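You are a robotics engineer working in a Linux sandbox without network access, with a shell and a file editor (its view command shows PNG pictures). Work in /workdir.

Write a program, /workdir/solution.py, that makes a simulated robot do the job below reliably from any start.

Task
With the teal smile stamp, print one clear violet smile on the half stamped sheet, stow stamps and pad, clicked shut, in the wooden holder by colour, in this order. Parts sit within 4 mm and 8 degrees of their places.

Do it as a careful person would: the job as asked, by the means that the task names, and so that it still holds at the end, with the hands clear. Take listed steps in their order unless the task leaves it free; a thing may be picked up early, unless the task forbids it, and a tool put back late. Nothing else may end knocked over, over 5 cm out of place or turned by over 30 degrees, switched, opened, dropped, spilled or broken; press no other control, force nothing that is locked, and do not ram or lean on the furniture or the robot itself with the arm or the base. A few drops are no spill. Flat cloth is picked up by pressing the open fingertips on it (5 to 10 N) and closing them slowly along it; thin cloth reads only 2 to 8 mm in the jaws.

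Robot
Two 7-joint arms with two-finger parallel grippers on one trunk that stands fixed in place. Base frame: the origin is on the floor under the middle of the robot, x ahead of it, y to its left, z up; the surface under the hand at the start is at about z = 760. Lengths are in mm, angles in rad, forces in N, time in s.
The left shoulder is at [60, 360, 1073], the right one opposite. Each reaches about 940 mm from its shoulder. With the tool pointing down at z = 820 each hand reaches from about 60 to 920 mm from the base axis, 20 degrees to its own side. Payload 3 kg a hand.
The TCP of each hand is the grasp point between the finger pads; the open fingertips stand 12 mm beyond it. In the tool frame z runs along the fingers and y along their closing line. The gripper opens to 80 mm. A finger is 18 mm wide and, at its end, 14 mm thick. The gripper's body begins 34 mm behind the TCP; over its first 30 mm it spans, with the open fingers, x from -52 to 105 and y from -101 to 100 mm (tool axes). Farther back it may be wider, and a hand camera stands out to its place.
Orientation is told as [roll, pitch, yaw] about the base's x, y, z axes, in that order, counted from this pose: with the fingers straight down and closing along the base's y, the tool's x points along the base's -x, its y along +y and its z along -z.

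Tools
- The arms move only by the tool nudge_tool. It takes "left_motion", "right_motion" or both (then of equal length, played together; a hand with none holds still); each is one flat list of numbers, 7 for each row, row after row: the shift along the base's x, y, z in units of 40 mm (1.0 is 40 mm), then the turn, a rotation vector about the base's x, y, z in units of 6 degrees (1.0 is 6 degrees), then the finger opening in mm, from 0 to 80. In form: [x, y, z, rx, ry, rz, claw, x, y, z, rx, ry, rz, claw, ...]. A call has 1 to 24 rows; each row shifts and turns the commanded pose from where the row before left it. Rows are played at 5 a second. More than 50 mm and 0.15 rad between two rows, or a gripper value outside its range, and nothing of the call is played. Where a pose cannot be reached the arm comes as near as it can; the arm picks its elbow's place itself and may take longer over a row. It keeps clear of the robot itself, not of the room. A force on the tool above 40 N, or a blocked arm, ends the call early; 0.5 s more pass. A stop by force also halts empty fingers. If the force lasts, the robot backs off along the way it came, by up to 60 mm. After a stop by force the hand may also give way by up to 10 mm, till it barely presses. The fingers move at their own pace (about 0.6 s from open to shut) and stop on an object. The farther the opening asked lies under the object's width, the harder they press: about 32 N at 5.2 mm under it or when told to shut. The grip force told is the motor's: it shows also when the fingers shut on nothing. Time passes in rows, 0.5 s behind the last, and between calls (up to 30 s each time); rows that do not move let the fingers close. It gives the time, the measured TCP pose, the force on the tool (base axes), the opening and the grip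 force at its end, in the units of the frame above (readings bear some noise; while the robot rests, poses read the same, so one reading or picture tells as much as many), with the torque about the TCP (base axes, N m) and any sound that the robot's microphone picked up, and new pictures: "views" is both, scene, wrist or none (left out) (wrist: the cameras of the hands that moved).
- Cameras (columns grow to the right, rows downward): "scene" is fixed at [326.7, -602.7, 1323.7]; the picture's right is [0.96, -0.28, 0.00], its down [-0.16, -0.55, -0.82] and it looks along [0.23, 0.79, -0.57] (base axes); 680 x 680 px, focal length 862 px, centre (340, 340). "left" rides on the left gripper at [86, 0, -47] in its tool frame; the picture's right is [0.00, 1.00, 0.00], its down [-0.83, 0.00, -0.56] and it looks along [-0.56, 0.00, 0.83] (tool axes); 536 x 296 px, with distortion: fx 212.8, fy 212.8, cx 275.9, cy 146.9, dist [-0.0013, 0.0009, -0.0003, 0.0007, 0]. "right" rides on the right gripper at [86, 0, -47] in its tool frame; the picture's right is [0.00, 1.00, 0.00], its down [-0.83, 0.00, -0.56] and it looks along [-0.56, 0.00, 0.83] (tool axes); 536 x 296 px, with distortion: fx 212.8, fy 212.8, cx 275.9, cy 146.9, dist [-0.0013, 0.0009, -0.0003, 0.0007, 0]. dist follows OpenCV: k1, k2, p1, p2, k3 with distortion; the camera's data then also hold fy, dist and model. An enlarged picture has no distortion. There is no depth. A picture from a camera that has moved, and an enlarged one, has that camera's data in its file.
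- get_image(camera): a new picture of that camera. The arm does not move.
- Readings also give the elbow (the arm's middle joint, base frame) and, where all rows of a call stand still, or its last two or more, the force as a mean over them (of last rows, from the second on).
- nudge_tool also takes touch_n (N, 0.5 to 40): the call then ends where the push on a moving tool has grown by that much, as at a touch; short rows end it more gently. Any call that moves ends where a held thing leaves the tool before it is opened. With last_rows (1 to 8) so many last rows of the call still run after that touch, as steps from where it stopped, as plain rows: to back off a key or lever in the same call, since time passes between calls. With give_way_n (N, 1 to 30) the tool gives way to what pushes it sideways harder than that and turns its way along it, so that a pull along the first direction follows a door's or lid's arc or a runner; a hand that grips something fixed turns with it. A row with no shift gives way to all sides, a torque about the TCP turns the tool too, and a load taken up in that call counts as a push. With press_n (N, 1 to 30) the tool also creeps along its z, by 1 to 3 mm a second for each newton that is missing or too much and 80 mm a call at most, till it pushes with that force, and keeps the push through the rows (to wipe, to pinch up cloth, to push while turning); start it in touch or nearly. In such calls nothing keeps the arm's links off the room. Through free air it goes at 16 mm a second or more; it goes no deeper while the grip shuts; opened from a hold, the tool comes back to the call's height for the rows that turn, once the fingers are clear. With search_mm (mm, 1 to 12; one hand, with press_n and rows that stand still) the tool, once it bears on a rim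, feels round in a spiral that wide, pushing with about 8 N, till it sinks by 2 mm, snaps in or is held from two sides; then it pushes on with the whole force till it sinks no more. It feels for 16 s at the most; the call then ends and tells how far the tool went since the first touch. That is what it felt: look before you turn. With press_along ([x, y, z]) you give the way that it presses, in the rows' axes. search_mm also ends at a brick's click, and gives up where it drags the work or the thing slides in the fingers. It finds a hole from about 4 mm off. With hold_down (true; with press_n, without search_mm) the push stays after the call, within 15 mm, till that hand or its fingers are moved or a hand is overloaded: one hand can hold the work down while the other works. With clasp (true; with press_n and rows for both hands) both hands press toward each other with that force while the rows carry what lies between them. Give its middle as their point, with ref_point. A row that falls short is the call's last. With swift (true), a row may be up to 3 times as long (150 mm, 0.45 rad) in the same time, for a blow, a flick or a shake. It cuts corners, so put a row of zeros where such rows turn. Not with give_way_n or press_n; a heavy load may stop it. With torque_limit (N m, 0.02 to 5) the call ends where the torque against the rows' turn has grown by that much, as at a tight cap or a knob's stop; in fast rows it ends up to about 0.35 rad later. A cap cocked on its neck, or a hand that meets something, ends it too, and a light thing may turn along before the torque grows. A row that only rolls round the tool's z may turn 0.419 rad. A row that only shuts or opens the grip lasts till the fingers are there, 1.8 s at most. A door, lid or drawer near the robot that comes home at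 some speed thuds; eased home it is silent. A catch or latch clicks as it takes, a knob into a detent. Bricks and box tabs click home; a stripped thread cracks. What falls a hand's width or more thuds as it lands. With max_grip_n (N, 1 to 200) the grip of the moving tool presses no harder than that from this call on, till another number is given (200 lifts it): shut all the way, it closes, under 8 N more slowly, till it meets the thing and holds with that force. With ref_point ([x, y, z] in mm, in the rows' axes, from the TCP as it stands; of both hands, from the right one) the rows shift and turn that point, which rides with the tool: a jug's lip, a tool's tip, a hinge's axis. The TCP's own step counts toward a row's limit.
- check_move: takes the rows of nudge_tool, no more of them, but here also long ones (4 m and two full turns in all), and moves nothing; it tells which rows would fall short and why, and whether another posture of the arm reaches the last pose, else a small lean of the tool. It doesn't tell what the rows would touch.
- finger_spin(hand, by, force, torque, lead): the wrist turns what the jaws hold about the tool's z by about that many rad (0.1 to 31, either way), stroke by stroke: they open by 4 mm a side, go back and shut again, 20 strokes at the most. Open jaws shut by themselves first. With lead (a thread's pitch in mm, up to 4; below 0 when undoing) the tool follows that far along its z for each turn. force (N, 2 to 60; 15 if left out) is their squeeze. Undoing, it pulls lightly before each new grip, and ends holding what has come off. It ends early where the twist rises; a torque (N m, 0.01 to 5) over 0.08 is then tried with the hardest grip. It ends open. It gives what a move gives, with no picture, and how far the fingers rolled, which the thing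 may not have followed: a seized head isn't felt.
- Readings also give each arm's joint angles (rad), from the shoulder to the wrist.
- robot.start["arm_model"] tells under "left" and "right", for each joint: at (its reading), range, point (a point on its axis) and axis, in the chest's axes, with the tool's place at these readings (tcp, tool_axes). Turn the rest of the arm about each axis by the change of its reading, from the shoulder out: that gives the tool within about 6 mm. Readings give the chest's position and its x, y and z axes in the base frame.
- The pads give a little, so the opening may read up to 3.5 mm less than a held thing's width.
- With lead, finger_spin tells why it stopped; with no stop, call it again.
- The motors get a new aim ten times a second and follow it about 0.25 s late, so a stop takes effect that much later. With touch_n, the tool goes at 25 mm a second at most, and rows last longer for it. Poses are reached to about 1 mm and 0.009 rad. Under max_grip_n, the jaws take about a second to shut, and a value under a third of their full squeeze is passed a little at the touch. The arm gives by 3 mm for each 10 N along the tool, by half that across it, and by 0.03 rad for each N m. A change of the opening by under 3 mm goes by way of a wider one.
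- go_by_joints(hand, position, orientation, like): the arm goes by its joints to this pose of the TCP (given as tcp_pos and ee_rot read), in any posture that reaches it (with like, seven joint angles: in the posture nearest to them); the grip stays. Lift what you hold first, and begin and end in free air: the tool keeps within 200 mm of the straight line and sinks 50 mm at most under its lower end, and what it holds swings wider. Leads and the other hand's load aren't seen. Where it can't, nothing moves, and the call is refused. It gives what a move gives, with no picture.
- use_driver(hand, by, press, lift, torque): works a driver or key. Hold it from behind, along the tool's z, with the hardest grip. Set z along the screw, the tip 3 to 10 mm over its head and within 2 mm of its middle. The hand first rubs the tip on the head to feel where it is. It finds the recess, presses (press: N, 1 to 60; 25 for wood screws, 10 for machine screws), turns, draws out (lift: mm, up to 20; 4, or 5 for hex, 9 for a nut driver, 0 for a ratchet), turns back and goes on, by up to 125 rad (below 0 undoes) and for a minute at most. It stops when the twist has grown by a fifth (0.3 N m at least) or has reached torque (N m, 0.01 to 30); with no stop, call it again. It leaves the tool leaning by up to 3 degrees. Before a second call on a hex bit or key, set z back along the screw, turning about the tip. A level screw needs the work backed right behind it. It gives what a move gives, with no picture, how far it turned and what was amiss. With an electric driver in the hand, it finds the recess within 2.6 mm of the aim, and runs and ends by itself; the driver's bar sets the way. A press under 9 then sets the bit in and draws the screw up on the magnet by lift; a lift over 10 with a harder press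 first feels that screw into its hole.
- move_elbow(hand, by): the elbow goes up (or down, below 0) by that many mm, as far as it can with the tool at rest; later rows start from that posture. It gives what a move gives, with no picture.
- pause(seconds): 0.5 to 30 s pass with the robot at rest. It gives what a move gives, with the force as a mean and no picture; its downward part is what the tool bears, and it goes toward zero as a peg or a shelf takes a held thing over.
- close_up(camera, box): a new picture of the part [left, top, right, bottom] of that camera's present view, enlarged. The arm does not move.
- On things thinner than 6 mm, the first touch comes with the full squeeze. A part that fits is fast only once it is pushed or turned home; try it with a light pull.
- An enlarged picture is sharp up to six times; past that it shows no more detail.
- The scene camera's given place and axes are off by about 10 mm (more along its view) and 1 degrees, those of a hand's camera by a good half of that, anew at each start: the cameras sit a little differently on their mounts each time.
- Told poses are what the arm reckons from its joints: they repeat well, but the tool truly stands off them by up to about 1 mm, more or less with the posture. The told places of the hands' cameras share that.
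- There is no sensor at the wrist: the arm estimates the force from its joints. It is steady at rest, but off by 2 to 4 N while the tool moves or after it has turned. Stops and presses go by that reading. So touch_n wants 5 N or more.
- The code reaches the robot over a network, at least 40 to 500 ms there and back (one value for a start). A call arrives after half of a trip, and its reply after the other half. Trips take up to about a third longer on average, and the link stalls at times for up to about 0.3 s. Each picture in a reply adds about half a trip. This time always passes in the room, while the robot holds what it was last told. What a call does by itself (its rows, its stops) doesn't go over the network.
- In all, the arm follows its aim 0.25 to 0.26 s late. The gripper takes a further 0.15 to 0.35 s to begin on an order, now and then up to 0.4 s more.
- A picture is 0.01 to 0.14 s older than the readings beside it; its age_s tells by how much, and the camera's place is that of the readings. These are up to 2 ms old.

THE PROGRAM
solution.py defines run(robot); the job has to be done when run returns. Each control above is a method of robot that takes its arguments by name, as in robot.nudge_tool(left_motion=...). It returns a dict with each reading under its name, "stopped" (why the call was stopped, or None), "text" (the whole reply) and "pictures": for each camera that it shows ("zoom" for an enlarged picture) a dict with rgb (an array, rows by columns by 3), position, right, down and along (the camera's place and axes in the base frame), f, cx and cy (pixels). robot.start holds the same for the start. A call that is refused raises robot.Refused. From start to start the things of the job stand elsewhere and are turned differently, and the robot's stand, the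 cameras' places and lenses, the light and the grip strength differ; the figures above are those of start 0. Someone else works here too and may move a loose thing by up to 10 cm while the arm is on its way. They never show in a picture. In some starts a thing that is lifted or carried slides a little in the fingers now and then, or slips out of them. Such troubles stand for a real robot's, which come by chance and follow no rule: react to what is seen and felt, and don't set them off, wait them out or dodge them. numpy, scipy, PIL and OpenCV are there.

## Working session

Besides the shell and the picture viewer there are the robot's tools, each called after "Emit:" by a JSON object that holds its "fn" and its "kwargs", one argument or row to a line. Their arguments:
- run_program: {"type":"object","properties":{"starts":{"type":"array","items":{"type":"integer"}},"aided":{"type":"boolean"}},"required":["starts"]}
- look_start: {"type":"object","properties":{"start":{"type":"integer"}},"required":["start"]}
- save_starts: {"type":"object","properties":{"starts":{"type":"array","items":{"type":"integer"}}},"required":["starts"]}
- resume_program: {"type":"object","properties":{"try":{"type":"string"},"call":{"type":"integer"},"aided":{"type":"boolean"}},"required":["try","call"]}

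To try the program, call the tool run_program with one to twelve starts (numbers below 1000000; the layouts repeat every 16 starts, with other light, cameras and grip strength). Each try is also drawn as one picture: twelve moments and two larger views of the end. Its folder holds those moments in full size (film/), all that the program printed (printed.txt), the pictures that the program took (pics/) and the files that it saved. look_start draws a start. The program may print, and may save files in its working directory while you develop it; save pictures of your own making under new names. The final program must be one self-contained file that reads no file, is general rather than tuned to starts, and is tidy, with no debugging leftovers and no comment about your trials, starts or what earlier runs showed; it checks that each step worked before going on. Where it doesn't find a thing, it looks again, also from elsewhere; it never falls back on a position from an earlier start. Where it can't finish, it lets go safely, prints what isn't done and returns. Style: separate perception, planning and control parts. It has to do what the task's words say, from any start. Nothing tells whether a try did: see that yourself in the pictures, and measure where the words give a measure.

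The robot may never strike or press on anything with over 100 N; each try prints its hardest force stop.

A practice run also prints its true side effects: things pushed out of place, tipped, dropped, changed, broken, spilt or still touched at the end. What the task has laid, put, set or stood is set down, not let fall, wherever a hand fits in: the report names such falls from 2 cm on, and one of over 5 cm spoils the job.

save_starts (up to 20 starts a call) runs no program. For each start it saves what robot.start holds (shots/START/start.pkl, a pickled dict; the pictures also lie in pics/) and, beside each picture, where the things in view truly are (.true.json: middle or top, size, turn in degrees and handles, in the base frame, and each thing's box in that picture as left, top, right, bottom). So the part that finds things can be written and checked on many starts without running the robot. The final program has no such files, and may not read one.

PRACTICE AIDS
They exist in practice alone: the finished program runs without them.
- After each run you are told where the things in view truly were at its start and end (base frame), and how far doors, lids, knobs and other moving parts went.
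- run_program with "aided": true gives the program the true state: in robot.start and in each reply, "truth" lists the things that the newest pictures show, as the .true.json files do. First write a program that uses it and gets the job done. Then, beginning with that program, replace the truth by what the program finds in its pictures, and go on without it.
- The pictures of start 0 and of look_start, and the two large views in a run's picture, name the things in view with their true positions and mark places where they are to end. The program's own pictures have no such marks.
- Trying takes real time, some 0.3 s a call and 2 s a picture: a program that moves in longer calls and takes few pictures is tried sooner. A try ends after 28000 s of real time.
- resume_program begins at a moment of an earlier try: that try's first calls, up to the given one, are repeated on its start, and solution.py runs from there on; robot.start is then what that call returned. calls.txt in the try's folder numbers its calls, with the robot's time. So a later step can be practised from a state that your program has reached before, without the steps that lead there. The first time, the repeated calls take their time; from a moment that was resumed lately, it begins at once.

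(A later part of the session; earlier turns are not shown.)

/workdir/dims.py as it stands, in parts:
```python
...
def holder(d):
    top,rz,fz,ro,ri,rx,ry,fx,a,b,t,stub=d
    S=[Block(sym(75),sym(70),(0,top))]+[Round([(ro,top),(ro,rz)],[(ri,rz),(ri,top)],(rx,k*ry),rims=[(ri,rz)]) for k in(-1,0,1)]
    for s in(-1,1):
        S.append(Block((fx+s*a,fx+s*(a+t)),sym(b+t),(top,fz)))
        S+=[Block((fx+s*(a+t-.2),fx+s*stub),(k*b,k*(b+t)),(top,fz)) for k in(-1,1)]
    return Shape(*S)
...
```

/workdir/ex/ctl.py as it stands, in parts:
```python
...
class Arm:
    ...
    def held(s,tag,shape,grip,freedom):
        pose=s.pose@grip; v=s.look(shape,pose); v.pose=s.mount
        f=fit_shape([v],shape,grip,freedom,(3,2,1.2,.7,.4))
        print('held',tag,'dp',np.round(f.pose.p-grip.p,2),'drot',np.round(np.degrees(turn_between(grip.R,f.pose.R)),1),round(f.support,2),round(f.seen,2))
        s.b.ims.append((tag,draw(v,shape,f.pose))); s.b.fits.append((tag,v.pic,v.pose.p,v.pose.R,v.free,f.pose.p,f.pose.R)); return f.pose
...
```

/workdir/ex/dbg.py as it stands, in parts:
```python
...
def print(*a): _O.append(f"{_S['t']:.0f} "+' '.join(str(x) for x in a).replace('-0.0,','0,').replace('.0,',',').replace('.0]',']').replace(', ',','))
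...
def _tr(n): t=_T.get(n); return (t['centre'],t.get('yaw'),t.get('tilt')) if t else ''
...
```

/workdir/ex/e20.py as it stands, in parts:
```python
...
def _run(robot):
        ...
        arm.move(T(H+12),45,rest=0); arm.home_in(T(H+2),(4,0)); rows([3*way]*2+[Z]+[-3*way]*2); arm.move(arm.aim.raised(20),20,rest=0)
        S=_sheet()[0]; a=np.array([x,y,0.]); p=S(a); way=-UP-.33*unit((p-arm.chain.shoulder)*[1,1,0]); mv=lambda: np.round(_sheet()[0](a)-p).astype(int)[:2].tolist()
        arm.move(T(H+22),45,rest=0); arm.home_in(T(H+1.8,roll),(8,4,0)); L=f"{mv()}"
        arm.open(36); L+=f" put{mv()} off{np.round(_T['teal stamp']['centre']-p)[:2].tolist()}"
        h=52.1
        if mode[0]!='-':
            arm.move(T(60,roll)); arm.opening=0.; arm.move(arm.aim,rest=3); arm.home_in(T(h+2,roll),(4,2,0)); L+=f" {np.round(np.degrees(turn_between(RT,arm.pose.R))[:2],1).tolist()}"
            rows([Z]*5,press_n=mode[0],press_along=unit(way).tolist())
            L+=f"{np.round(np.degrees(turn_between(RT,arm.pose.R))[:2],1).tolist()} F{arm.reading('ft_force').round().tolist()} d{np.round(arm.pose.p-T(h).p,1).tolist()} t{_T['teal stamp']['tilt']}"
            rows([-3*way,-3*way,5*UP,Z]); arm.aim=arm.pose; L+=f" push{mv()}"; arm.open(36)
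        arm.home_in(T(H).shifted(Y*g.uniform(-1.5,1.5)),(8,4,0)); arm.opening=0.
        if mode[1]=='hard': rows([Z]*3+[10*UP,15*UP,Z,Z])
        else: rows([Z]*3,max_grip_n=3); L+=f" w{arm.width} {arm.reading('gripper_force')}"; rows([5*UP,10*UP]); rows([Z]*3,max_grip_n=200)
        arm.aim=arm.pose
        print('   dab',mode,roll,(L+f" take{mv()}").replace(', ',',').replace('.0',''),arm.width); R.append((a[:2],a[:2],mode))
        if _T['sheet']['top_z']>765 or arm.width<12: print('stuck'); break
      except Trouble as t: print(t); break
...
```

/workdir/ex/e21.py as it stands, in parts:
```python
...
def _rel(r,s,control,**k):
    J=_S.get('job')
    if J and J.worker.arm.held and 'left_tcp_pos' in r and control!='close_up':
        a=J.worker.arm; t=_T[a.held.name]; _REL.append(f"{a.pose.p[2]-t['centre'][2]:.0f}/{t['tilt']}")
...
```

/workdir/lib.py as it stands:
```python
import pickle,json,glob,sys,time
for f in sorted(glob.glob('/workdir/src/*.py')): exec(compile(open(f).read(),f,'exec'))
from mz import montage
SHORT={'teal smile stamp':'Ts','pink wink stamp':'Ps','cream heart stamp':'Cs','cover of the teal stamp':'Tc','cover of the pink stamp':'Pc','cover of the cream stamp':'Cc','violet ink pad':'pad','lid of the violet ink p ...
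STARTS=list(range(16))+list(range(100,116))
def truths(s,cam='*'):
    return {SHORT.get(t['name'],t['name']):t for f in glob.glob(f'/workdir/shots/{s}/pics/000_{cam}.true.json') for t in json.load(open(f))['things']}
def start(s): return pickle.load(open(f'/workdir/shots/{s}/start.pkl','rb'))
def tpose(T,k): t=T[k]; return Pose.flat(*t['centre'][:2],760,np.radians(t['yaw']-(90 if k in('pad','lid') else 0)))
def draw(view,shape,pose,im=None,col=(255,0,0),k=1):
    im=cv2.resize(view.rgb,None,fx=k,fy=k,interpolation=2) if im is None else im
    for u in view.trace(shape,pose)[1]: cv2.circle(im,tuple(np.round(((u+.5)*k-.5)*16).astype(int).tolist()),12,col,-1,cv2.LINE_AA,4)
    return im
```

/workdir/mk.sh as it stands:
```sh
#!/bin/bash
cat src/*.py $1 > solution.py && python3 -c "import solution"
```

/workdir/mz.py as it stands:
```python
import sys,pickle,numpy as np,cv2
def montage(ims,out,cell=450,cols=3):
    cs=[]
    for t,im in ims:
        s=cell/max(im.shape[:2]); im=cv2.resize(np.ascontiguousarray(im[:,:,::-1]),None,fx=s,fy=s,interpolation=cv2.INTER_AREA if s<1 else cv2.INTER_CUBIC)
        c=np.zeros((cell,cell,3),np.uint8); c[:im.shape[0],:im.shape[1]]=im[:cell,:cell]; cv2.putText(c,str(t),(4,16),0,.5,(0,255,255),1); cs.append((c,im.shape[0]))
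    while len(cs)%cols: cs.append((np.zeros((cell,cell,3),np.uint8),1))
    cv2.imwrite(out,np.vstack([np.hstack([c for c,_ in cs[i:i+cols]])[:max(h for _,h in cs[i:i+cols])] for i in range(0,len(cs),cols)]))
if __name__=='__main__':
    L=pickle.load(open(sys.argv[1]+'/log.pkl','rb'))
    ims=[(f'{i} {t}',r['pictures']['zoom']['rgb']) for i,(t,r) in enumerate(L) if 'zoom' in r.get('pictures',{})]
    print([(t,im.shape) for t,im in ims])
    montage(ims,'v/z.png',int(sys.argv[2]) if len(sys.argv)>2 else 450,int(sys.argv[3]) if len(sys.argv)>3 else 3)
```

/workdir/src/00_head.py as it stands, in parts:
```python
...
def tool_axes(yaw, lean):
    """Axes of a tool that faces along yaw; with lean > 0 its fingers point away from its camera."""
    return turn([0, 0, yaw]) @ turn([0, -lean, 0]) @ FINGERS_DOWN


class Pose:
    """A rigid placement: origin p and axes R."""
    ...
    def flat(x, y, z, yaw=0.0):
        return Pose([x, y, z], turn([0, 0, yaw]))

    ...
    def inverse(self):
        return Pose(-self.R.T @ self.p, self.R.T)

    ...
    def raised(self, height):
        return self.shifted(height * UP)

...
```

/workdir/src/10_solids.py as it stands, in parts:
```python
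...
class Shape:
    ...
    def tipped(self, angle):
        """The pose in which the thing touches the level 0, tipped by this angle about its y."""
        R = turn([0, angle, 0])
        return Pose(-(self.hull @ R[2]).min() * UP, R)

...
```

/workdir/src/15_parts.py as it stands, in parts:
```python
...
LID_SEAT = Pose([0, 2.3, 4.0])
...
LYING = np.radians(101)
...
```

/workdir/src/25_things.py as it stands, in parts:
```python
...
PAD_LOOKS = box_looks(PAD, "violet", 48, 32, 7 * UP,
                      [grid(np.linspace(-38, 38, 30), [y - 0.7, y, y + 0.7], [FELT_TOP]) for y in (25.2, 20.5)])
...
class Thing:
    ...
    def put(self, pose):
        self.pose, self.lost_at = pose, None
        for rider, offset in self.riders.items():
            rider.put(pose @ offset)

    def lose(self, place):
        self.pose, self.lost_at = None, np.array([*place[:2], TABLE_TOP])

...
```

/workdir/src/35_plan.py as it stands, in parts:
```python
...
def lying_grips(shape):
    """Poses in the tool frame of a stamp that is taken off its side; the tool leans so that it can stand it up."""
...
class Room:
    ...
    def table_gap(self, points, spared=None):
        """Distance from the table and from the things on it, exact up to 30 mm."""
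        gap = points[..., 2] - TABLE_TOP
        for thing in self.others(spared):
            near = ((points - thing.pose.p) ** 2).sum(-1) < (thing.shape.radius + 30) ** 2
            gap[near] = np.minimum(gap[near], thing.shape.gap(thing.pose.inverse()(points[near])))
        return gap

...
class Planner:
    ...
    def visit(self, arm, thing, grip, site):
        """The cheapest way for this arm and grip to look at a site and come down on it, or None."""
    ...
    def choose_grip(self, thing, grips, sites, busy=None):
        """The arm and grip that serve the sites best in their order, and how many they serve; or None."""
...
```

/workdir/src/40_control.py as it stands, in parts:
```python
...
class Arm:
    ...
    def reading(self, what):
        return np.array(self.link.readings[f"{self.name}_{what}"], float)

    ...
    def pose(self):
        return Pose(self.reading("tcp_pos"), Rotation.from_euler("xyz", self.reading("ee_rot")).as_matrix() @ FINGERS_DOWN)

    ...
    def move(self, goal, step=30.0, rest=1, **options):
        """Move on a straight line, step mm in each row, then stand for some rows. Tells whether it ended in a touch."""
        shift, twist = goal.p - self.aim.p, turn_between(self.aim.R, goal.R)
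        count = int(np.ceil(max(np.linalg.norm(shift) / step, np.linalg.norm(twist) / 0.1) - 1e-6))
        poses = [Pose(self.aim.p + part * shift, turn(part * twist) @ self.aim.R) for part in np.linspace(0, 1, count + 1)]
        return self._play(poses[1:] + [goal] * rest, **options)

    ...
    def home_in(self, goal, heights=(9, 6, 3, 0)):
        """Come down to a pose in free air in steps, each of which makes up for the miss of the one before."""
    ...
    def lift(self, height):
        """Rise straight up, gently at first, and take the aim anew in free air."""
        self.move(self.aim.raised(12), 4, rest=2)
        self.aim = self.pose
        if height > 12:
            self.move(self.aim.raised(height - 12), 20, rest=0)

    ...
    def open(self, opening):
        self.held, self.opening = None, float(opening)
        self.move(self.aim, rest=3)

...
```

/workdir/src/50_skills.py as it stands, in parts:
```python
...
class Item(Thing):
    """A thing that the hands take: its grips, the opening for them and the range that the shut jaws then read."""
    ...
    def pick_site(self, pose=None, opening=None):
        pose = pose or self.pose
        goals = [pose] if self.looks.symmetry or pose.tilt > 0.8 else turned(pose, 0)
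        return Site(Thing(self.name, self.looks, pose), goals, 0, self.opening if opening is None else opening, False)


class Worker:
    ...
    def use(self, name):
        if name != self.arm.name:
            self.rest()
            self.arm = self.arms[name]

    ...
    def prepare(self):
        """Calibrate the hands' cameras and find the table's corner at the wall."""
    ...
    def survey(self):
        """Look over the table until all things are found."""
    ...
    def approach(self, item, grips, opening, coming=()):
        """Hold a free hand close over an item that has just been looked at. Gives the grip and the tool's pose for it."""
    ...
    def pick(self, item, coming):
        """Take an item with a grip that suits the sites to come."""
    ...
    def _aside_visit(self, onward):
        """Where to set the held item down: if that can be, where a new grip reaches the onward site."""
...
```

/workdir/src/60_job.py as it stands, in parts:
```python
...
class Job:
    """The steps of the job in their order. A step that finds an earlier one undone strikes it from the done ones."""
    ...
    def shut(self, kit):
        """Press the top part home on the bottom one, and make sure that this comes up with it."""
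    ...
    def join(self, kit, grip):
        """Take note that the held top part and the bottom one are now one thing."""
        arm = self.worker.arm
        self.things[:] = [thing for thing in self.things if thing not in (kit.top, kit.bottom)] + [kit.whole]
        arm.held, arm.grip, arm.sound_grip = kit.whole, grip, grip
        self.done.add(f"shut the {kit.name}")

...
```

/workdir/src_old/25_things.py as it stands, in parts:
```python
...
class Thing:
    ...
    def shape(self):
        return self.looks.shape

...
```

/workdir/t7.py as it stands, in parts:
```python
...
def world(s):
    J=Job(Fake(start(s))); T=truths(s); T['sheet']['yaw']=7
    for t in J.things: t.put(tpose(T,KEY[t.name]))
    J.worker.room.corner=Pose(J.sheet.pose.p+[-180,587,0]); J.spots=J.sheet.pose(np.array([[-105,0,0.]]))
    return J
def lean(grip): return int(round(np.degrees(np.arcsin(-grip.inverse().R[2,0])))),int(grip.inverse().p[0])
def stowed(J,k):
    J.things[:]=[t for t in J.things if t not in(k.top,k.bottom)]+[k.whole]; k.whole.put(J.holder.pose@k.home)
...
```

```bash
cd /workdir && grep -B6 -A6 "STOP" runs/043_start11/out.txt | cut -c1-330; grep -A30 "353    #114" runs/042_start4/out.txt | cut -c1-150; grep -h -A4 "touch.*w 5[89]" runs/04[12]*/out.txt | grep "touch\|heard\|press" | cut -c1-90
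```

```text
166    touch [0.3,0.3,0.1] w 58.6 ([746,-165,766],70,0)
170    released
170 ok 6.4 58.6 12/0 12/0 12/0 12/0 12/0 12/0 12/0 12/0 12/0 12/0
170    grip lid ('right',0,[0,0,14],1)
173    #34 see lid [746.1,-164.4,760] [0,0,-19.9] d 0.5 sc 0.97 col 1.00 ([746,-165,766],70,0)
201    touch [0.3,-0.2,-0.9] w 58.7 ([746,-166,766],70,0)
202 !! STOP nudge_tool stopped in row 1 (right hand): the force on the tool passed its limit at 40 N (the readings are from after the stop); the commanded pose is now the measured one
204 FAIL 1.5 the right arm was stopped: stopped in row 1 (right hand): the force on the tool passed its limit at 40 N (the readings are from after the stop); the commanded pose is now the measured one 6/0 7/0 7/0 7/0 7/0 7/0 7/0 7/0 7/0 7/0
207    grip lid ('right',0,[0,0,18],1)
214    #37 see lid [745.7,-164.7,760] [0,0,-19.7] d 0.4 sc 0.97 col 1.00 ([746,-166,766],70,0)
252    touch [-0.2,0.3,3.5] w 58.6 ([745,-166,766],71,0)
256    released
256 ok 6.4 58.6 12/0 12/0 12/0 16/0 16/0 16/0 16/0 15/0 15/0 16/0 16/0 16/0
353    #114 NOT lid [598.5,-395.5,760] [0,0,-70.9] d 7.3 sc 0.21 col 1.00 ([619,-250,774],-56,6)
353    grip lid ('right',-15,[0,0,20],3)
361    #116 see lid [611.1,-253.6,771.4] [0,0,-144.7] d 4.4 sc 0.83 col 0.83 ([619,-250,774],-56,6)
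373 SLID #118 False None
373    #120 see pad [605.7,-252.3,760] [0,0,-148.2] d 1.4 sc 0.98 col 1.00 ([607,-251,766],-58,0)
378 SLID #121 False ([-3.2,0.3,3.6],[0,7,-0])
383    #124 see pad [605.4,-252.7,760] [0,0,-148.5] d 0.4 sc 0.93 col 1.00 ([607,-251,766],-58,0)
396    touch [0.5,0.1,1.1] w 58.4 ([612,-252,772],-58,3)
399    press 8 [603.2,-257.4,788.2] ([612,-252,772],-58,3)
402    press 15 [603.3,-257.3,788] ([612,-252,772],-58,3)
402 shut the pad: the pad did not click shut; it stopped 0.6 mm over its seat
405 SLID #126 False ([-4.3,0,-0.4],[0,4,-0])
405 aside lid [575.9,-104.5,760] [0,0,162]
417    touch [0.2,0,-0.7] w 58.4 ([576,-104,766],-108,0)
421    released
421    grip lid ('right',15,[0,0,20],3)
431    #130 see lid [575.6,-104.9,760] [0,0,161.9] d 0.6 sc 0.99 col 1.00 ([576,-104,766],-108,0)
444    #134 see pad [606.6,-252,760] [0,0,-148.4] d 1.4 sc 0.90 col 1.00 ([607,-252,766],-58,0)
455    touch [0.4,-0.2,0.8] w 58.4 ([609,-254,771],-59,0)
456    heard snap
457    press 8 [608.2,-254.3,784.3] ([609,-254,770],-59,0)
460    press 15 [608.5,-254.2,784.2] ([609,-254,770],-59,0)
464    #136 NOT pad [610,-242.4,760] [0,0,-158.6] d 10.2 sc 0.00 col 0.00 ([606,-252,873],-59,0)
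464 done: shut the pad
470    #139 see holder [737.1,38,760] [0,0,142.1] d 1.3 sc 0.94 col 1.00 ([738,39,774],142,0)
483    touch [0,-0.3,-0.2] w 58.4 ([764,17,786],142,0)
487    released
488    #141 see pad [763.7,16.5,779.8] [0,0,51.8] d 0.5 sc 0.97 col 1.00 ([764,17,786],142,0)
488 done: stow the pad
495    #142 see holder [737.7,39.6,760] [0,0,142.2] d 1.7 sc 0.97 col 1.00 ([738,39,774],142,0)
495    #143 see teal stamp [729.9,103.4,779.8] [0,0,85.9] d 1.0 sc 0.96 col 1.00 ([730,103,802],-50,0)
306    touch [0.1,0.2,0.5] w 58.8 ([658,-235,771],-78,0)
308    heard snap
308    press 8 [657.6,-235.2,783.6] ([658,-235,770],-78,0)
312    press 15 [657.6,-235.3,783.5] ([658,-236,770],-78,0)
332    touch [0.1,-0.2,0.1] w 58.8 ([761,65,786],-89,0)
341    touch [0.5,-0.4,2] w 58.8 ([554,93,773],-98,2)
343    heard snap
344    press 8 [553.4,91.8,781.6] ([553,93,770],-98,1)
348    press 15 [553.3,92.2,781.6] ([553,93,770],-98,0)
370    touch [0.2,-0.1,-0.6] w 58.8 ([739,362,786],31,0)
415    touch [1.1,0.2,1.5] w 58.6 ([571,-169,772],-137,2)
418    press 8 [571.1,-167.8,785.7] ([571,-169,771],-137,1)
420    heard snap
421    press 15 [570.8,-168.1,783.8] ([571,-169,770],-137,0)
446    touch [0.3,-0.3,-0.7] w 58.6 ([781,46,786],90,0)
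342    touch [0.6,-0.3,2.8] w 58.5 ([619,-59,773],-60,1)
344    press 8 [617.3,-58.2,783.7] ([618,-58,770],-60,0)
348    press 15 [617.5,-58.2,783.6] ([618,-58,770],-60,0)
369    touch [0.3,-0.3,0.4] w 58.5 ([749,212,786],-104,0)
364    touch [0.5,-0.1,1] w 58.9 ([648,-66,771],-15,1)
366    heard snap
367    press 8 [647.3,-65,785.1] ([647,-66,770],-15,0)
370    press 15 [647.1,-65.1,785] ([647,-65,770],-15,0)
391    touch [0.5,0.1,0] w 58.9 ([687,221,786],-92,0)
326    touch [0.5,0,0.9] w 58.8 ([636,-262,771],-93,0)
328    heard snap
329    press 8 [636.1,-262.7,781.6] ([635,-263,770],-93,0)
332    press 15 [636,-262.7,781.6] ([635,-262,770],-93,0)
353    touch [-0.7,0,0.4] w 58.8 ([763,30,786],-144,0)
396    touch [0.5,0.1,1.1] w 58.4 ([612,-252,772],-58,3)
399    press 8 [603.2,-257.4,788.2] ([612,-252,772],-58,3)
402    press 15 [603.3,-257.3,788] ([612,-252,772],-58,3)
417    touch [0.2,0,-0.7] w 58.4 ([576,-104,766],-108,0)
455    touch [0.4,-0.2,0.8] w 58.4 ([609,-254,771],-59,0)
456    heard snap
457    press 8 [608.2,-254.3,784.3] ([609,-254,770],-59,0)
460    press 15 [608.5,-254.2,784.2] ([609,-254,770],-59,0)
483    touch [0,-0.3,-0.2] w 58.4 ([764,17,786],142,0)
317    touch [-0.2,0,0.2] w 58.7 ([612,-76,771],-123,0)
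320    press 8 [611.1,-76.9,783.5] ([611,-76,770],-123,0)
323    press 15 [611.1,-77,783.4] ([611,-76,770],-123,0)
343    touch [0.2,-0.1,-0.3] w 58.7 ([733,224,786],-103,0)
345    touch [0.7,0,3] w 58.9 ([608,-152,773],-95,1)
347    heard snap
348    press 8 [606.3,-153.1,783.5] ([606,-153,770],-95,0)
351    press 15 [606.1,-153.2,783.5] ([606,-153,770],-95,0)
372    touch [0.4,-0.1,-0.3] w 58.9 ([738,114,786],-52,0)
```

```bash
cd /workdir && cat > ex/e22.py <<'E'

def _grips(h):
    return [(0,Pose([0,0,h+12],tool_axes(y,0)).inverse()) for y in (0,np.pi)]
def _run(robot):
    J=Job(robot); W=J.worker; W.prepare(); W.use('right'); W.survey(); k=J.kits[-1]; lid=k.top; pad=k.bottom
    fake=Item('pad',PAD_LOOKS,[],72,(0,99)); fake.pose=pad.pose; J.things[J.things.index(pad)]=fake
    g,tool=W.approach(fake,_grips(12),72); a=W.arm
    for dy,op in ((2.3,58),(2.3,59.5),(0,62),(0,64),(0,66)):
        t=Pose(fake.pose([0,dy,12+10]),tool.R); a.open(op); a.home_in(t,(6,3,0)); a.move(a.aim.raised(-7),0.5,touch_n=5); print('ledge',dy,op,round(a.pose.p[2]-12-760,1),a.reading('ft_force')); a.lift(12)
    J.things[J.things.index(fake)]=pad
    lid.grips=_grips(3.2)
    J.shut(k); a=W.arm
    for h in (40,60,90):
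        a.move(a.aim.raised(760+h-a.pose(a.load)[:,2].min())); a.held.lose(a.pose.p); a.open(80); W.survey(); print('drop',h,_tr('pad'),_tr('lid')); W.pick(k.whole,[]); a=W.arm
E
./mk.sh "ex/dbg.py ex/e22.py"; python3 -c "
from lib import *
T=truths(1)
for k in ('pad','lid','hold','Ts','Tc'): print(T[k])"
```

```text
{'name': 'violet ink pad', 'centre': [658.0, -233.0, 766.0], 'size': [64.0, 95.0, 12.0], 'yaw': -78.0, 'tilt': 0, 'foot_top_z': [760.0, 772.0], 'box': [53, 141, 115, 184]}
{'name': 'lid of the violet ink pad', 'centre': [798.0, -207.0, 766.0], 'size': [60.0, 99.0, 12.0], 'yaw': -108.0, 'tilt': 0, 'foot_top_z': [760.0, 772.0], 'box': [108, 193, 140, 227]}
{'name': 'wooden stamp holder', 'centre': [762.0, 31.0, 774.0], 'size': [150.0, 140.0, 28.0], 'yaw': -88.0, 'tilt': 0, 'foot_top_z': [760.0, 788.0], 'box': [181, 176, 259, 228]}
{'name': 'teal smile stamp', 'centre': [789.0, -122.0, 780.0], 'size': [26.0, 25.0, 40.0], 'yaw': -82.0, 'tilt': 0, 'foot_top_z': [760.0, 800.0], 'box': [149, 204, 166, 223]}
{'name': 'cover of the teal stamp', 'centre': [657.0, -111.0, 763.0], 'size': [26.0, 26.0, 6.0], 'yaw': -172.0, 'tilt': 0, 'foot_top_z': [760.0, 766.0], 'box': [139, 158, 153, 170]}
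```

Emit:
{"fn": "run_program", "kwargs": {
  "starts": [5,3,1],
  "aided": true
}}

```text
start 5: the program ran to its end; ended at 117 s after 102 calls; force stops 0; side effects: violet pad is still touched; violet pad lid is still touched; picture: runs/044_start5/film.png
truly, at the start (base frame, mm): teal smile stamp middle [774.0, 39.0, 780.0], turned -96.0 degrees; half stamped sheet middle [673.0, -241.0, 760.0], its own corners [[513.0, -155.0, 760.0], [539.0, -364.0, 760.0], [834.0, -327.0, 760.0], [808.0, -119.0, 761.0]], 100% lying open; wooden stamp holder middle [726.0, 191.0, 774.0], turned -103.0 degrees; violet ink pad middle [614.0, -74.0, 766.0], turned -123.0 degrees; cover of the teal stamp middle [563.0, 37.0, 763.0], turned -91.0 degrees; cover of the pink stamp middle [571.0, 243.0, 763.0], turned -42.0 degrees; cover of the cream stamp middle [575.0, 113.0, 763.0], turned -94.0 degrees; lid of the violet ink pad middle [762.0, -59.0, 766.0], turned -76.0 degrees; pink wink stamp middle [616.0, 32.0, 780.0], turned -85.0 degrees; cream heart stamp middle [838.0, 41.0, 780.0], turned 149.0 degrees
truly, at the end (base frame, mm): teal smile stamp middle [774.0, 39.0, 780.0], turned -96.0 degrees; half stamped sheet middle [673.0, -241.0, 760.0], its own corners [[513.0, -155.0, 760.0], [539.0, -364.0, 760.0], [834.0, -327.0, 760.0], [808.0, -119.0, 761.0]], 100% lying open; wooden stamp holder middle [726.0, 191.0, 774.0], turned -103.0 degrees; violet ink pad middle [615.0, -73.0, 766.0], turned -123.0 degrees; cover of the teal stamp middle [563.0, 37.0, 763.0], turned -91.0 degrees; cover of the pink stamp middle [571.0, 243.0, 763.0], turned -42.0 degrees; cover of the cream stamp middle [575.0, 113.0, 763.0], turned -94.0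 degrees; lid of the violet ink pad middle [614.0, -76.0, 771.0], turned -123.0 degrees; pink wink stamp middle [616.0, 32.0, 780.0], turned -85.0 degrees; cream heart stamp middle [838.0, 41.0, 780.0], turned 149.0 degrees
35 ledge 2.3 58 8.2 [-0.2 -0.6  0. ] | 45 ledge 2.3 59.5 7.8 [-0.3  0.7  1.1] | 55 ledge 0 62 7.9 [ 0.1 -0.5  0.2] | 65 ledge 0 64 7.8 [-0.3 -0.7  1.1] | 74 ledge 0 66 3.2 [ 0.1 -0.8 -0.3] | 117 !! CRASH Traceback (most recent call last):
  File "solution.py",line 2035,in run
    try: _run(robot)
         ~~~~^^^^^^^
  File "solution.py",l | 117 cpu 5

start 3: the program ran to its end; ended at 254 s after 216 calls; force stops 0; side effects: violet pad lid is still touched; picture: runs/044_start3/film.png
truly, at the start (base frame, mm): teal smile stamp middle [805.0, -163.0, 780.0], turned -71.0 degrees; half stamped sheet middle [673.0, -441.0, 760.0], its own corners [[513.0, -355.0, 760.0], [539.0, -564.0, 760.0], [834.0, -527.0, 760.0], [808.0, -319.0, 761.0]], 100% lying open; wooden stamp holder middle [736.0, 10.0, 774.0], turned -144.0 degrees; violet ink pad middle [636.0, -260.0, 766.0], turned -93.0 degrees; cover of the teal stamp middle [576.0, -155.0, 763.0], turned -36.0 degrees; cover of the pink stamp middle [553.0, 55.0, 763.0], turned -162.0 degrees; cover of the cream stamp middle [597.0, -83.0, 763.0], turned -71.0 degrees; lid of the violet ink pad middle [809.0, -253.0, 766.0], turned -95.0 degrees; pink wink stamp middle [647.0, -172.0, 780.0], turned 13.0 degrees; cream heart stamp middle [893.0, -95.0, 780.0], turned 53.0 degrees
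truly, at the end (base frame, mm): teal smile stamp middle [805.0, -163.0, 780.0], turned -71.0 degrees; half stamped sheet middle [674.0, -442.0, 760.0], its own corners [[513.0, -357.0, 760.0], [540.0, -565.0, 760.0], [834.0, -527.0, 760.0], [807.0, -319.0, 761.0]], 100% lying open; wooden stamp holder middle [736.0, 10.0, 774.0], turned -144.0 degrees; violet ink pad middle [645.0, -355.0, 826.0], turned -91.0 degrees; cover of the teal stamp middle [576.0, -155.0, 763.0], turned -36.0 degrees; cover of the pink stamp middle [553.0, 55.0, 763.0], turned -162.0 degrees; cover of the cream stamp middle [597.0, -83.0, 763.0], turned -71.0 degrees; lid of the violet ink pad middle [645.0, -357.0, 830.0], turned -91.0 degrees; pink wink stamp middle [647.0, -172.0, 780.0], turned 13.0 degrees; cream heart stamp middle [893.0, -95.0, 780.0], turned 53.0 degrees
36 ledge 2.3 58 8.7 [-0.2 -0.2  0.6] | 46 ledge 2.3 59.5 8.5 [-0.4  0.3  0.1] | 56 ledge 0 62 8.4 [ 0.9 -0.5  0.9] | 66 ledge 0 64 8.3 [-0.3  0.   0.9] | 76 ledge 0 66 2.8 [-0.3  0.1  0.3] | 96 aside lid [802.7,-253.4,760] [0,0,-144] | 173 drop 40 ([645,-354,766],-91,0) ([645,-356,770],-91,0) | 214 drop 60 ([645,-353,766],-91,0) ([645,-356,770],-91,0) | 238 drop 90 ([645,-354,766],-91,0) ([645,-356,770],-91,0) | 254 cpu 19

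start 1: the program ran to its end; ended at 217 s after 166 calls; force stops 0; side effects: violet pad is still touched; violet pad lid is still touched; picture: runs/044_start1/film.png
truly, at the start (base frame, mm): teal smile stamp middle [789.0, -122.0, 780.0], turned -82.0 degrees; half stamped sheet middle [723.0, -391.0, 760.0], its own corners [[563.0, -305.0, 760.0], [589.0, -514.0, 760.0], [884.0, -477.0, 760.0], [858.0, -269.0, 761.0]], 100% lying open; wooden stamp holder middle [762.0, 31.0, 774.0], turned -88.0 degrees; violet ink pad middle [658.0, -233.0, 766.0], turned -78.0 degrees; cover of the teal stamp middle [657.0, -111.0, 763.0], turned -172.0 degrees; cover of the pink stamp middle [630.0, -20.0, 763.0], turned 22.0 degrees; cover of the cream stamp middle [596.0, -127.0, 763.0], turned 77.0 degrees; lid of the violet ink pad middle [798.0, -207.0, 766.0], turned -108.0 degrees; pink wink stamp middle [705.0, -128.0, 780.0], turned 40.0 degrees; cream heart stamp middle [889.0, -113.0, 780.0], turned 9.0 degrees
truly, at the end (base frame, mm): teal smile stamp middle [789.0, -122.0, 780.0], turned -82.0 degrees; half stamped sheet middle [723.0, -391.0, 760.0], its own corners [[563.0, -305.0, 760.0], [589.0, -514.0, 760.0], [884.0, -477.0, 760.0], [858.0, -269.0, 761.0]], 100% lying open; wooden stamp holder middle [762.0, 31.0, 774.0], turned -88.0 degrees; violet ink pad middle [658.0, -232.0, 766.0], turned -78.0 degrees; cover of the teal stamp middle [657.0, -111.0, 763.0], turned -172.0 degrees; cover of the pink stamp middle [630.0, -20.0, 763.0], turned 22.0 degrees; cover of the cream stamp middle [596.0, -127.0, 763.0], turned 77.0 degrees; lid of the violet ink pad middle [658.0, -235.0, 771.0], turned -78.0 degrees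; pink wink stamp middle [705.0, -128.0, 780.0], turned 40.0 degrees; cream heart stamp middle [889.0, -113.0, 780.0], turned 9.0 degrees
33 ledge 2.3 58 8.6 [0.  0.4 1. ] | 43 ledge 2.3 59.5 8.6 [0.  0.5 0.3] | 52 ledge 0 62 8.8 [-0.5 -0.3  1.3] | 63 ledge 0 64 2.9 [ 0.8  1.2 -0.9] | 73 ledge 0 66 3.2 [-0.2  0.1  0.8] | 96 aside lid [796.2,-201,760] [0,0,-36] | 131 aside lid [796.2,-201,760] [0,0,-36] | 160 aside lid [796.2,-201,760] [0,0,-36] | 217 !! CRASH Traceback (most recent call last):
  File "solution.py",line 2035,in run
    try: _run(robot)
         ~~~~^^^^^^^
  File "solution.py",l | 217 cpu 9
```

```bash
cd /workdir && cat > t21.py <<'E'
from t7 import *
def G(lid,h):
    grips = []
    for degrees, along, yaw in itertools.product((0, -15, 15, -28, -40), (0, -20, 20), (0, np.pi)):
        l = np.radians(degrees)
        tool = Pose([along, 0, h + 12 * np.cos(l) + 8.5 * abs(np.sin(l))], tool_axes(yaw, l))
        grips.append((abs(degrees) / 10 + abs(along) / 8, (lid @ tool).inverse()))
    return grips
for s in range(16):
    J=world(s); P=J.worker.planner; out=[]
    for k in J.kits[:3]: stowed(J,k)
    k=J.kits[3]
    for stage in (0,1):
        if stage: p=k.bottom.pose; stowed(J,k); k.whole.put(p)
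        t=(k.top,k.whole)[stage]; sites=[t.pick_site(),(k.seat_site,k.home_site)[stage]()]
        arm,g,n=P.choose_grip(t,G((Pose(),LID_SEAT)[stage],5.5),sites,'right'); V=[P.visit(arm,t,g,x) for x in sites[:n]]
        out.append(f"{t.name[:4]} {arm[0]}{lean(g)} {[round(float(v.cost),1) for v in V]} {[int(v.goal) for v in V]}")
    print(s,' | '.join(out))
E
python3 t21.py
```

```text
0 lid r(0, 0) [0.8, 2.7] [0, 0] | pad l(0, 0) [0.2, 5.2] [0, 0]
1 lid r(0, 0) [0.7, 2.6] [0, 0] | pad r(-15, 0) [0.2, 3.9] [0, 0]
2 lid r(15, 0) [0.8, 1.8] [0, 0] | pad l(0, 0) [0.1, 4.5] [0, 0]
3 lid r(0, 0) [0.7, 2.7] [0, 0] | pad r(0, 0) [0.2, 7.5] [0, 0]
4 lid r(0, 0) [0.8, 2.8] [0, 0] | pad r(-15, 0) [0.1, 3.2] [0, 0]
5 lid r(0, 0) [0.8, 2.8] [0, 0] | pad l(0, 0) [0.1, 5.7] [0, 0]
6 lid r(15, 0) [0.8, 1.8] [0, 0] | pad l(0, 0) [0.1, 2.9] [0, 0]
7 lid r(0, 0) [1.4, 2.7] [0, 0] | pad r(-15, 0) [0.1, 3.1] [0, 0]
8 lid r(0, 0) [1.3, 2.8] [0, 0] | pad l(0, 0) [0.1, 2.8] [0, 0]
9 lid r(0, 0) [0.8, 2.6] [0, 0] | pad l(0, 0) [0.2, 4.7] [0, 0]
10 lid r(15, 0) [0.9, 1.8] [0, 0] | pad l(0, 0) [0.1, 2.8] [0, 0]
11 lid r(0, 0) [0.7, 2.6] [0, 0] | pad r(-15, 0) [0.2, 3.6] [0, 0]
12 lid l(0, 0) [0.7, 2.7] [0, 0] | pad l(0, 0) [0.1, 2.9] [0, 0]
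13 lid r(0, 0) [0.7, 2.6] [0, 0] | pad l(-15, 0) [0.2, 3.3] [0, 0]
14 lid r(0, 0) [0.7, 2.7] [0, 0] | pad l(0, 0) [0.1, 3.6] [0, 0]
15 lid r(0, 0) [0.7, 2.7] [0, 0] | pad l(0, 0) [0.1, 3.6] [0, 0]
```

```bash
cd /workdir && cat src/30_chain.py; cat > t22.py <<'E'
from t7 import *
rng=np.random.default_rng(1); C=Counter()
for s in range(int(sys.argv[1]),16,2):
    J=world(s); W=J.worker; P=W.planner; out=[]
    n=rng.integers(3)
    for k in J.kits[:n]: stowed(J,k)
    k=J.kits[n]; t=k.top; ends=[t.pose.p,k.bottom.pose.p,J.holder.pose.p]+([J.pad.pose.p,J.spots[0]] if n==0 else [])
    while len(out)<8:
        a,b=rng.choice(len(ends),2,replace=False); u=rng.random(); p=ends[a]*u+ends[b]*(1-u)+np.r_[rng.normal(0,20,2),0]; yaw=rng.uniform(-np.pi,np.pi)
        pose=Pose.flat(*p,yaw)@t.shape.tipped(LYING)
        if W.room.table_gap(pose(t.shape.hull)+[0,0,.1],t).min()<0: continue
        t.put(pose); t0=time.time(); r=P.choose_grip(t,lying_grips(t.shape),[t.pick_site()],'right'); res='NOGRIP'
        if r:
            W.arm=W.arms[r[0]]; v=P.visit(r[0],t,r[1],t.pick_site()); W.link.readings=dict(W.link.readings,**{r[0]+'_tcp_pos':v.hover.p}); W.arm.held,W.arm.grip,W.arm.sound_grip=t,r[1],None; t.pose=None
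            L=lambda v:int(round(np.degrees(np.arcsin(-v.hover.R[2,0]))))
            try: site,v2=W._aside_visit(None); res=f'ok {r[0][0]}{L(v)}>{L(v2)} tip{np.degrees(site.goals[v2.goal].tilt):.0f} c{v.cost:.0f},{v2.cost:.0f}'
            except Trouble: res=f'NOSTAND {r[0][0]}{L(v)}'
        C[res.split()[0]]+=1; out.append(f'{p[0]:.0f},{p[1]:.0f},{np.degrees(yaw):.0f} {res}')
    print(s,' | '.join(out),flush=True)
print(C)
E
(OMP_NUM_THREADS=1 python3 t22.py 0 > o1 &  OMP_NUM_THREADS=1 python3 t22.py 1 > o2; wait); cat o1 o2
```

```text
# ======================================================================================
# Planning: the arms
# ======================================================================================

Posture = namedtuple("Posture", "p R points axes link_R link_t")


def gripper_points(mount):
    """Points on the gripper's body and its camera, in the tool frame."""
    along = np.linspace(-101, 101, 19)
    body = [grid([-17, -6, 6, 17], along, [-34]), grid([-24, 24], along, [-48]),
            grid([-29, 29], along, [-66]), grid([-32, 32], [-104, 0, 104], [-100])]
    back_box = grid([-52, -40], [-22, -11, 0, 11, 22], [-44, -96])
    return np.vstack(body + [back_box, mount(grid([-15, -5, 5, 15], [-15, -5, 5, 15], [15, -15]))])


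def finger_points(opening):
    """Points on both fingers, in the tool frame."""
    one = np.vstack([grid([-9, 0, 9], [0, 7, 14], [12, 0]), grid([-10, 0, 10], [16], [-10]),
                     grid([-10, 0, 10], [26], [-22])]) + [0, opening / 2, 0]
    return np.vstack([one, one * [1, -1, 1]])


class Chain:
    """Kinematics of one arm for batches of joint angles, with its links as spheres."""

    def __init__(self, model, chest):
        self.at = np.array(model["at"])
        self.range = np.array(model["range"])
        self.points = chest(model["point"])
        self.axes = unit(np.array(model["axis"])) @ chest.R.T
        self.tool = chest @ Pose(model["tcp"], Rotation.from_matrix(np.array(model["tool_axes"]).T).as_matrix())
        self.shoulder = self.points[0]
        self.cross = np.array([np.cross(np.eye(3), axis) for axis in self.axes])
        links, centres, radii = zip(*self._spheres())
        self.sphere_links, self.sphere_centres, self.sphere_radii = list(links), np.array(centres), np.array(radii)

    def _spheres(self):
        inward = -np.sign(self.shoulder[1])
        upper, elbow, wrist = self.points[2], self.points[3], self.points[4]
        fore = self.axes[4] * np.sign(self.axes[4] @ (wrist - elbow))
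        hinge, side = inward * self.axes[3], inward * self.axes[5]
        return [(2, upper - 70 * unit(upper - self.shoulder), 62),
                (2, elbow + 55 * hinge, 58), (2, elbow, 58), (3, elbow - 28 * hinge, 58), (3, elbow - 55 * hinge, 58),
                (3, (elbow + wrist - 300 * fore) / 2 - 25 * hinge, 60), (3, wrist - 300 * fore, 58),
                (4, wrist - 260 * fore, 57), (4, wrist - 220 * fore, 57),
                (4, wrist - 165 * fore + 35 * side, 55), (4, wrist - 110 * fore + 55 * side, 53),
                (4, wrist - 55 * fore + 70 * side, 53), (4, wrist + 80 * side, 54), (4, wrist + 35 * side, 54),
                (5, wrist, 53), (5, self.tool([0, 0, -245]), 54), (5, self.tool([0, 0, -190]), 50),
                (6, self.tool([0, 0, -140]), 48), (6, self.tool([0, -58 * inward, -118]), 36)]

    def forward(self, q):
        count = len(q)
        R, t = np.tile(np.eye(3), (count, 1, 1)), np.zeros((count, 3))
        points, axes, link_R, link_t = [], [], [], []
        for angle, point, axis, K in zip((q - self.at).T, self.points, self.axes, self.cross):
            points.append(R @ point + t)
            axes.append(R @ axis)
            angle = angle[:, None, None]
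            R = R @ (np.eye(3) + np.sin(angle) * K + (1 - np.cos(angle)) * (K @ K))
            t = points[-1] - R @ point
            link_R.append(R)
            link_t.append(t)
        return Posture(R @ self.tool.p + t, R @ self.tool.R, *(np.stack(a, 1) for a in (points, axes, link_R, link_t)))

    def follow(self, q, p, R, rounds=4):
        """Least-motion inverse kinematics, as the arm does it. Gives joints, posture and the miss in mm."""
        for remaining in range(rounds, -1, -1):
            now = self.forward(q)
            miss = np.hstack([(p - now.p) / 1000, turn_between(now.R, R)])
            if not remaining:
                break
            lever = np.cross(now.axes, now.p[:, None] - now.points) / 1000
            Jt = np.concatenate([lever, now.axes], 2)
            step = (Jt @ np.linalg.solve(Jt.transpose(0, 2, 1) @ Jt + 2e-5 * np.eye(6), miss[..., None]))[..., 0]
            q = q + step / np.maximum(1, np.abs(step).max(1, keepdims=True) / 0.3)
        return q, now, np.linalg.norm(miss * [1000, 1000, 1000, 200, 200, 200], axis=1)

    def solve(self, p, R, swivel):
        """Like follow, but from afar: for postures with the elbow up and swung to the side by swivel."""
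        mirror = np.sign(self.axes[0, 2])
        out = p - 200 * R[:, :, 2] - self.shoulder
        bearing, yaw = np.arctan2(out[:, 1], out[:, 0]), np.arctan2(-R[:, 0, 1], R[:, 1, 1])
        q = np.tile([0, 0.7, 0, 1.5, 0, 0.7, 0], (len(p), 1))
        q[:, 0], q[:, 2] = mirror * bearing - 0.7 * swivel, swivel
        q[:, 6] = self.range[6].mean() + wrap(mirror * (bearing - yaw) - self.range[6].mean())
        return self.follow(q, p, R, 14)

    def spheres(self, posture):
        R, t = posture.link_R[:, self.sphere_links], posture.link_t[:, self.sphere_links]
        return np.einsum("nkij,kj->nki", R, self.sphere_centres) + t

0 531,151,-5 NOGRIP | 568,55,-80 ok r21>-64 tip16 c3,6 | 598,99,100 NOGRIP | 533,183,-15 NOGRIP | 592,182,115 NOGRIP | 518,149,-81 ok r21>-64 tip16 c3,6 | 510,158,-103 ok r21>-64 tip16 c3,6 | 603,84,97 ok l16>-64 tip21 c3,9
2 620,111,-86 ok r16>-64 tip21 c3,11 | 569,106,81 NOGRIP | 846,191,-45 NOGRIP | 821,185,-69 NOGRIP | 844,172,-132 ok l21>-64 tip16 c3,7 | 862,175,-13 NOGRIP | 800,191,-41 NOGRIP | 579,124,47 NOGRIP
4 600,-327,-27 ok r21>-64 tip16 c3,6 | 593,-322,161 NOGRIP | 582,-147,-130 ok r21>-64 tip16 c3,7 | 575,-223,50 NOGRIP | 729,-164,110 ok r16>-64 tip21 c2,9 | 716,-189,-134 ok r16>-64 tip21 c3,9 | 707,-39,-92 ok r16>-64 tip21 c3,10 | 599,-158,-117 ok r21>-64 tip16 c3,7
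6 658,92,120 ok r16>-60 tip25 c2,12 | 639,28,63 NOGRIP | 569,-234,112 ok r21>-64 tip16 c3,6 | 571,-8,175 NOGRIP | 697,-53,-82 NOGRIP | 567,-130,-54 ok r21>-64 tip16 c3,7 | 696,22,-104 ok r21>-64 tip16 c3,7 | 638,-44,27 ok r16>-64 tip21 c3,10
8 561,132,128 ok r16>-64 tip21 c3,10 | 617,84,-67 ok r21>-64 tip16 c3,7 | 550,166,-122 NOGRIP | 581,228,77 NOGRIP | 530,227,-29 NOGRIP | 636,97,-121 ok r16>-64 tip21 c3,10 | 604,84,105 NOGRIP | 591,221,90 NOGRIP
10 670,6,-149 NOGRIP | 715,-3,-99 NOGRIP | 637,-16,116 ok r21>-64 tip16 c3,7 | 556,-165,-154 ok r16>-64 tip21 c2,9 | 618,-98,-96 ok r21>-55 tip25 c3,11 | 545,-204,-47 ok r21>-64 tip16 c3,6 | 739,2,-101 NOGRIP | 638,74,-101 ok r16>-64 tip21 c4,9
12 717,254,-102 ok l-48>37 tip16 c3,6 | 781,201,76 NOGRIP | 590,252,116 NOGRIP | 860,228,98 ok l21>-64 tip16 c4,7 | 733,247,-47 ok l16>-64 tip21 c3,9 | 590,217,133 ok l21>-64 tip16 c3,6 | 836,218,-140 ok l16>-64 tip21 c3,9 | 662,261,149 NOGRIP
14 629,117,109 ok l21>-64 tip16 c3,6 | 698,3,-124 NOGRIP | 573,-266,155 ok r21>-64 tip16 c3,6 | 541,78,-111 ok r21>-64 tip16 c3,6 | 525,63,168 ok r21>-64 tip16 c3,7 | 516,-31,-141 ok r21>-64 tip16 c3,6 | 695,-85,170 NOGRIP | 568,-166,1 ok r21>-64 tip16 c3,6
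Counter({'ok': 36, 'NOGRIP': 28})
1 650,-54,-5 NOGRIP | 669,-125,-80 ok r16>-64 tip21 c3,9 | 711,-98,100 NOGRIP | 654,-26,-15 NOGRIP | 640,-60,-81 ok r21>-64 tip16 c3,6 | 629,-46,-103 ok r21>-64 tip16 c3,6 | 703,-94,97 NOGRIP | 714,-134,-45 ok r16>-64 tip21 c3,9
3 655,-87,-86 ok r21>-64 tip16 c3,6 | 609,-72,81 NOGRIP | 873,-69,-45 NOGRIP | 790,-98,170 NOGRIP | 762,-111,-135 ok r21>-64 tip16 c3,7 | 852,-60,-69 NOGRIP | 658,-74,-105 ok r21>-64 tip16 c3,6 | 675,-84,-170 ok r21>-64 tip16 c3,6
5 713,43,22 NOGRIP | 632,72,167 ok r21>-64 tip16 c3,7 | 789,44,-168 ok r21>-64 tip16 c3,7 | 716,68,-124 ok r21>-64 tip16 c3,7 | 827,47,165 ok l21>-64 tip16 c3,7 | 807,31,158 ok l21>-64 tip16 c3,7 | 656,65,-86 ok r16>-64 tip21 c2,9 | 732,65,-41 NOGRIP
7 705,-150,138 ok r21>-64 tip16 c4,7 | 733,-66,-147 NOGRIP | 619,-188,-58 ok r21>-64 tip16 c3,7 | 658,26,44 NOGRIP | 693,-114,42 NOGRIP | 595,-305,61 ok r-48>37 tip16 c3,6 | 636,-240,-120 ok r21>-64 tip16 c3,7 | 608,-110,27 NOGRIP
9 624,75,54 ok l16>-64 tip21 c4,9 | 658,-67,174 ok r21>-64 tip16 c3,7 | 728,-30,-163 NOGRIP | 671,-59,-84 ok r21>-64 tip16 c3,6 | 645,-10,100 NOGRIP | 618,4,-5 NOGRIP | 667,-51,-122 ok r16>-64 tip21 c3,10 | 667,78,63 NOGRIP
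11 681,79,-90 NOGRIP | 769,-18,-34 NOGRIP | 654,-1,-77 ok r21>-64 tip16 c3,6 | 846,-37,-102 ok r-48>37 tip16 c4,6 | 682,92,171 ok r21>-64 tip16 c3,7 | 887,-91,177 ok r21>-64 tip16 c4,7 | 604,4,-22 ok r21>-64 tip16 c3,6 | 677,-13,-39 ok r21>-64 tip16 c3,7
13 841,23,-143 NOGRIP | 713,9,78 NOGRIP | 828,4,-50 NOGRIP | 827,-10,167 NOGRIP | 834,0,-82 NOGRIP | 710,19,-85 ok r-48>37 tip16 c3,6 | 819,7,-68 NOGRIP | 611,5,-67 ok r21>-64 tip16 c3,6
15 692,150,-62 ok r21>-64 tip16 c7,7 | 629,61,-130 ok r16>-64 tip21 c3,9 | 644,96,-31 ok l21>-64 tip16 c3,6 | 532,79,118 ok r16>-64 tip21 c2,9 | 541,116,79 ok l21>-64 tip16 c3,6 | 646,141,147 NOGRIP | 571,57,-155 ok r21>-64 tip16 c3,7 | 619,121,103 ok l16>-64 tip21 c2,9
Counter({'ok': 37, 'NOGRIP': 27})
```

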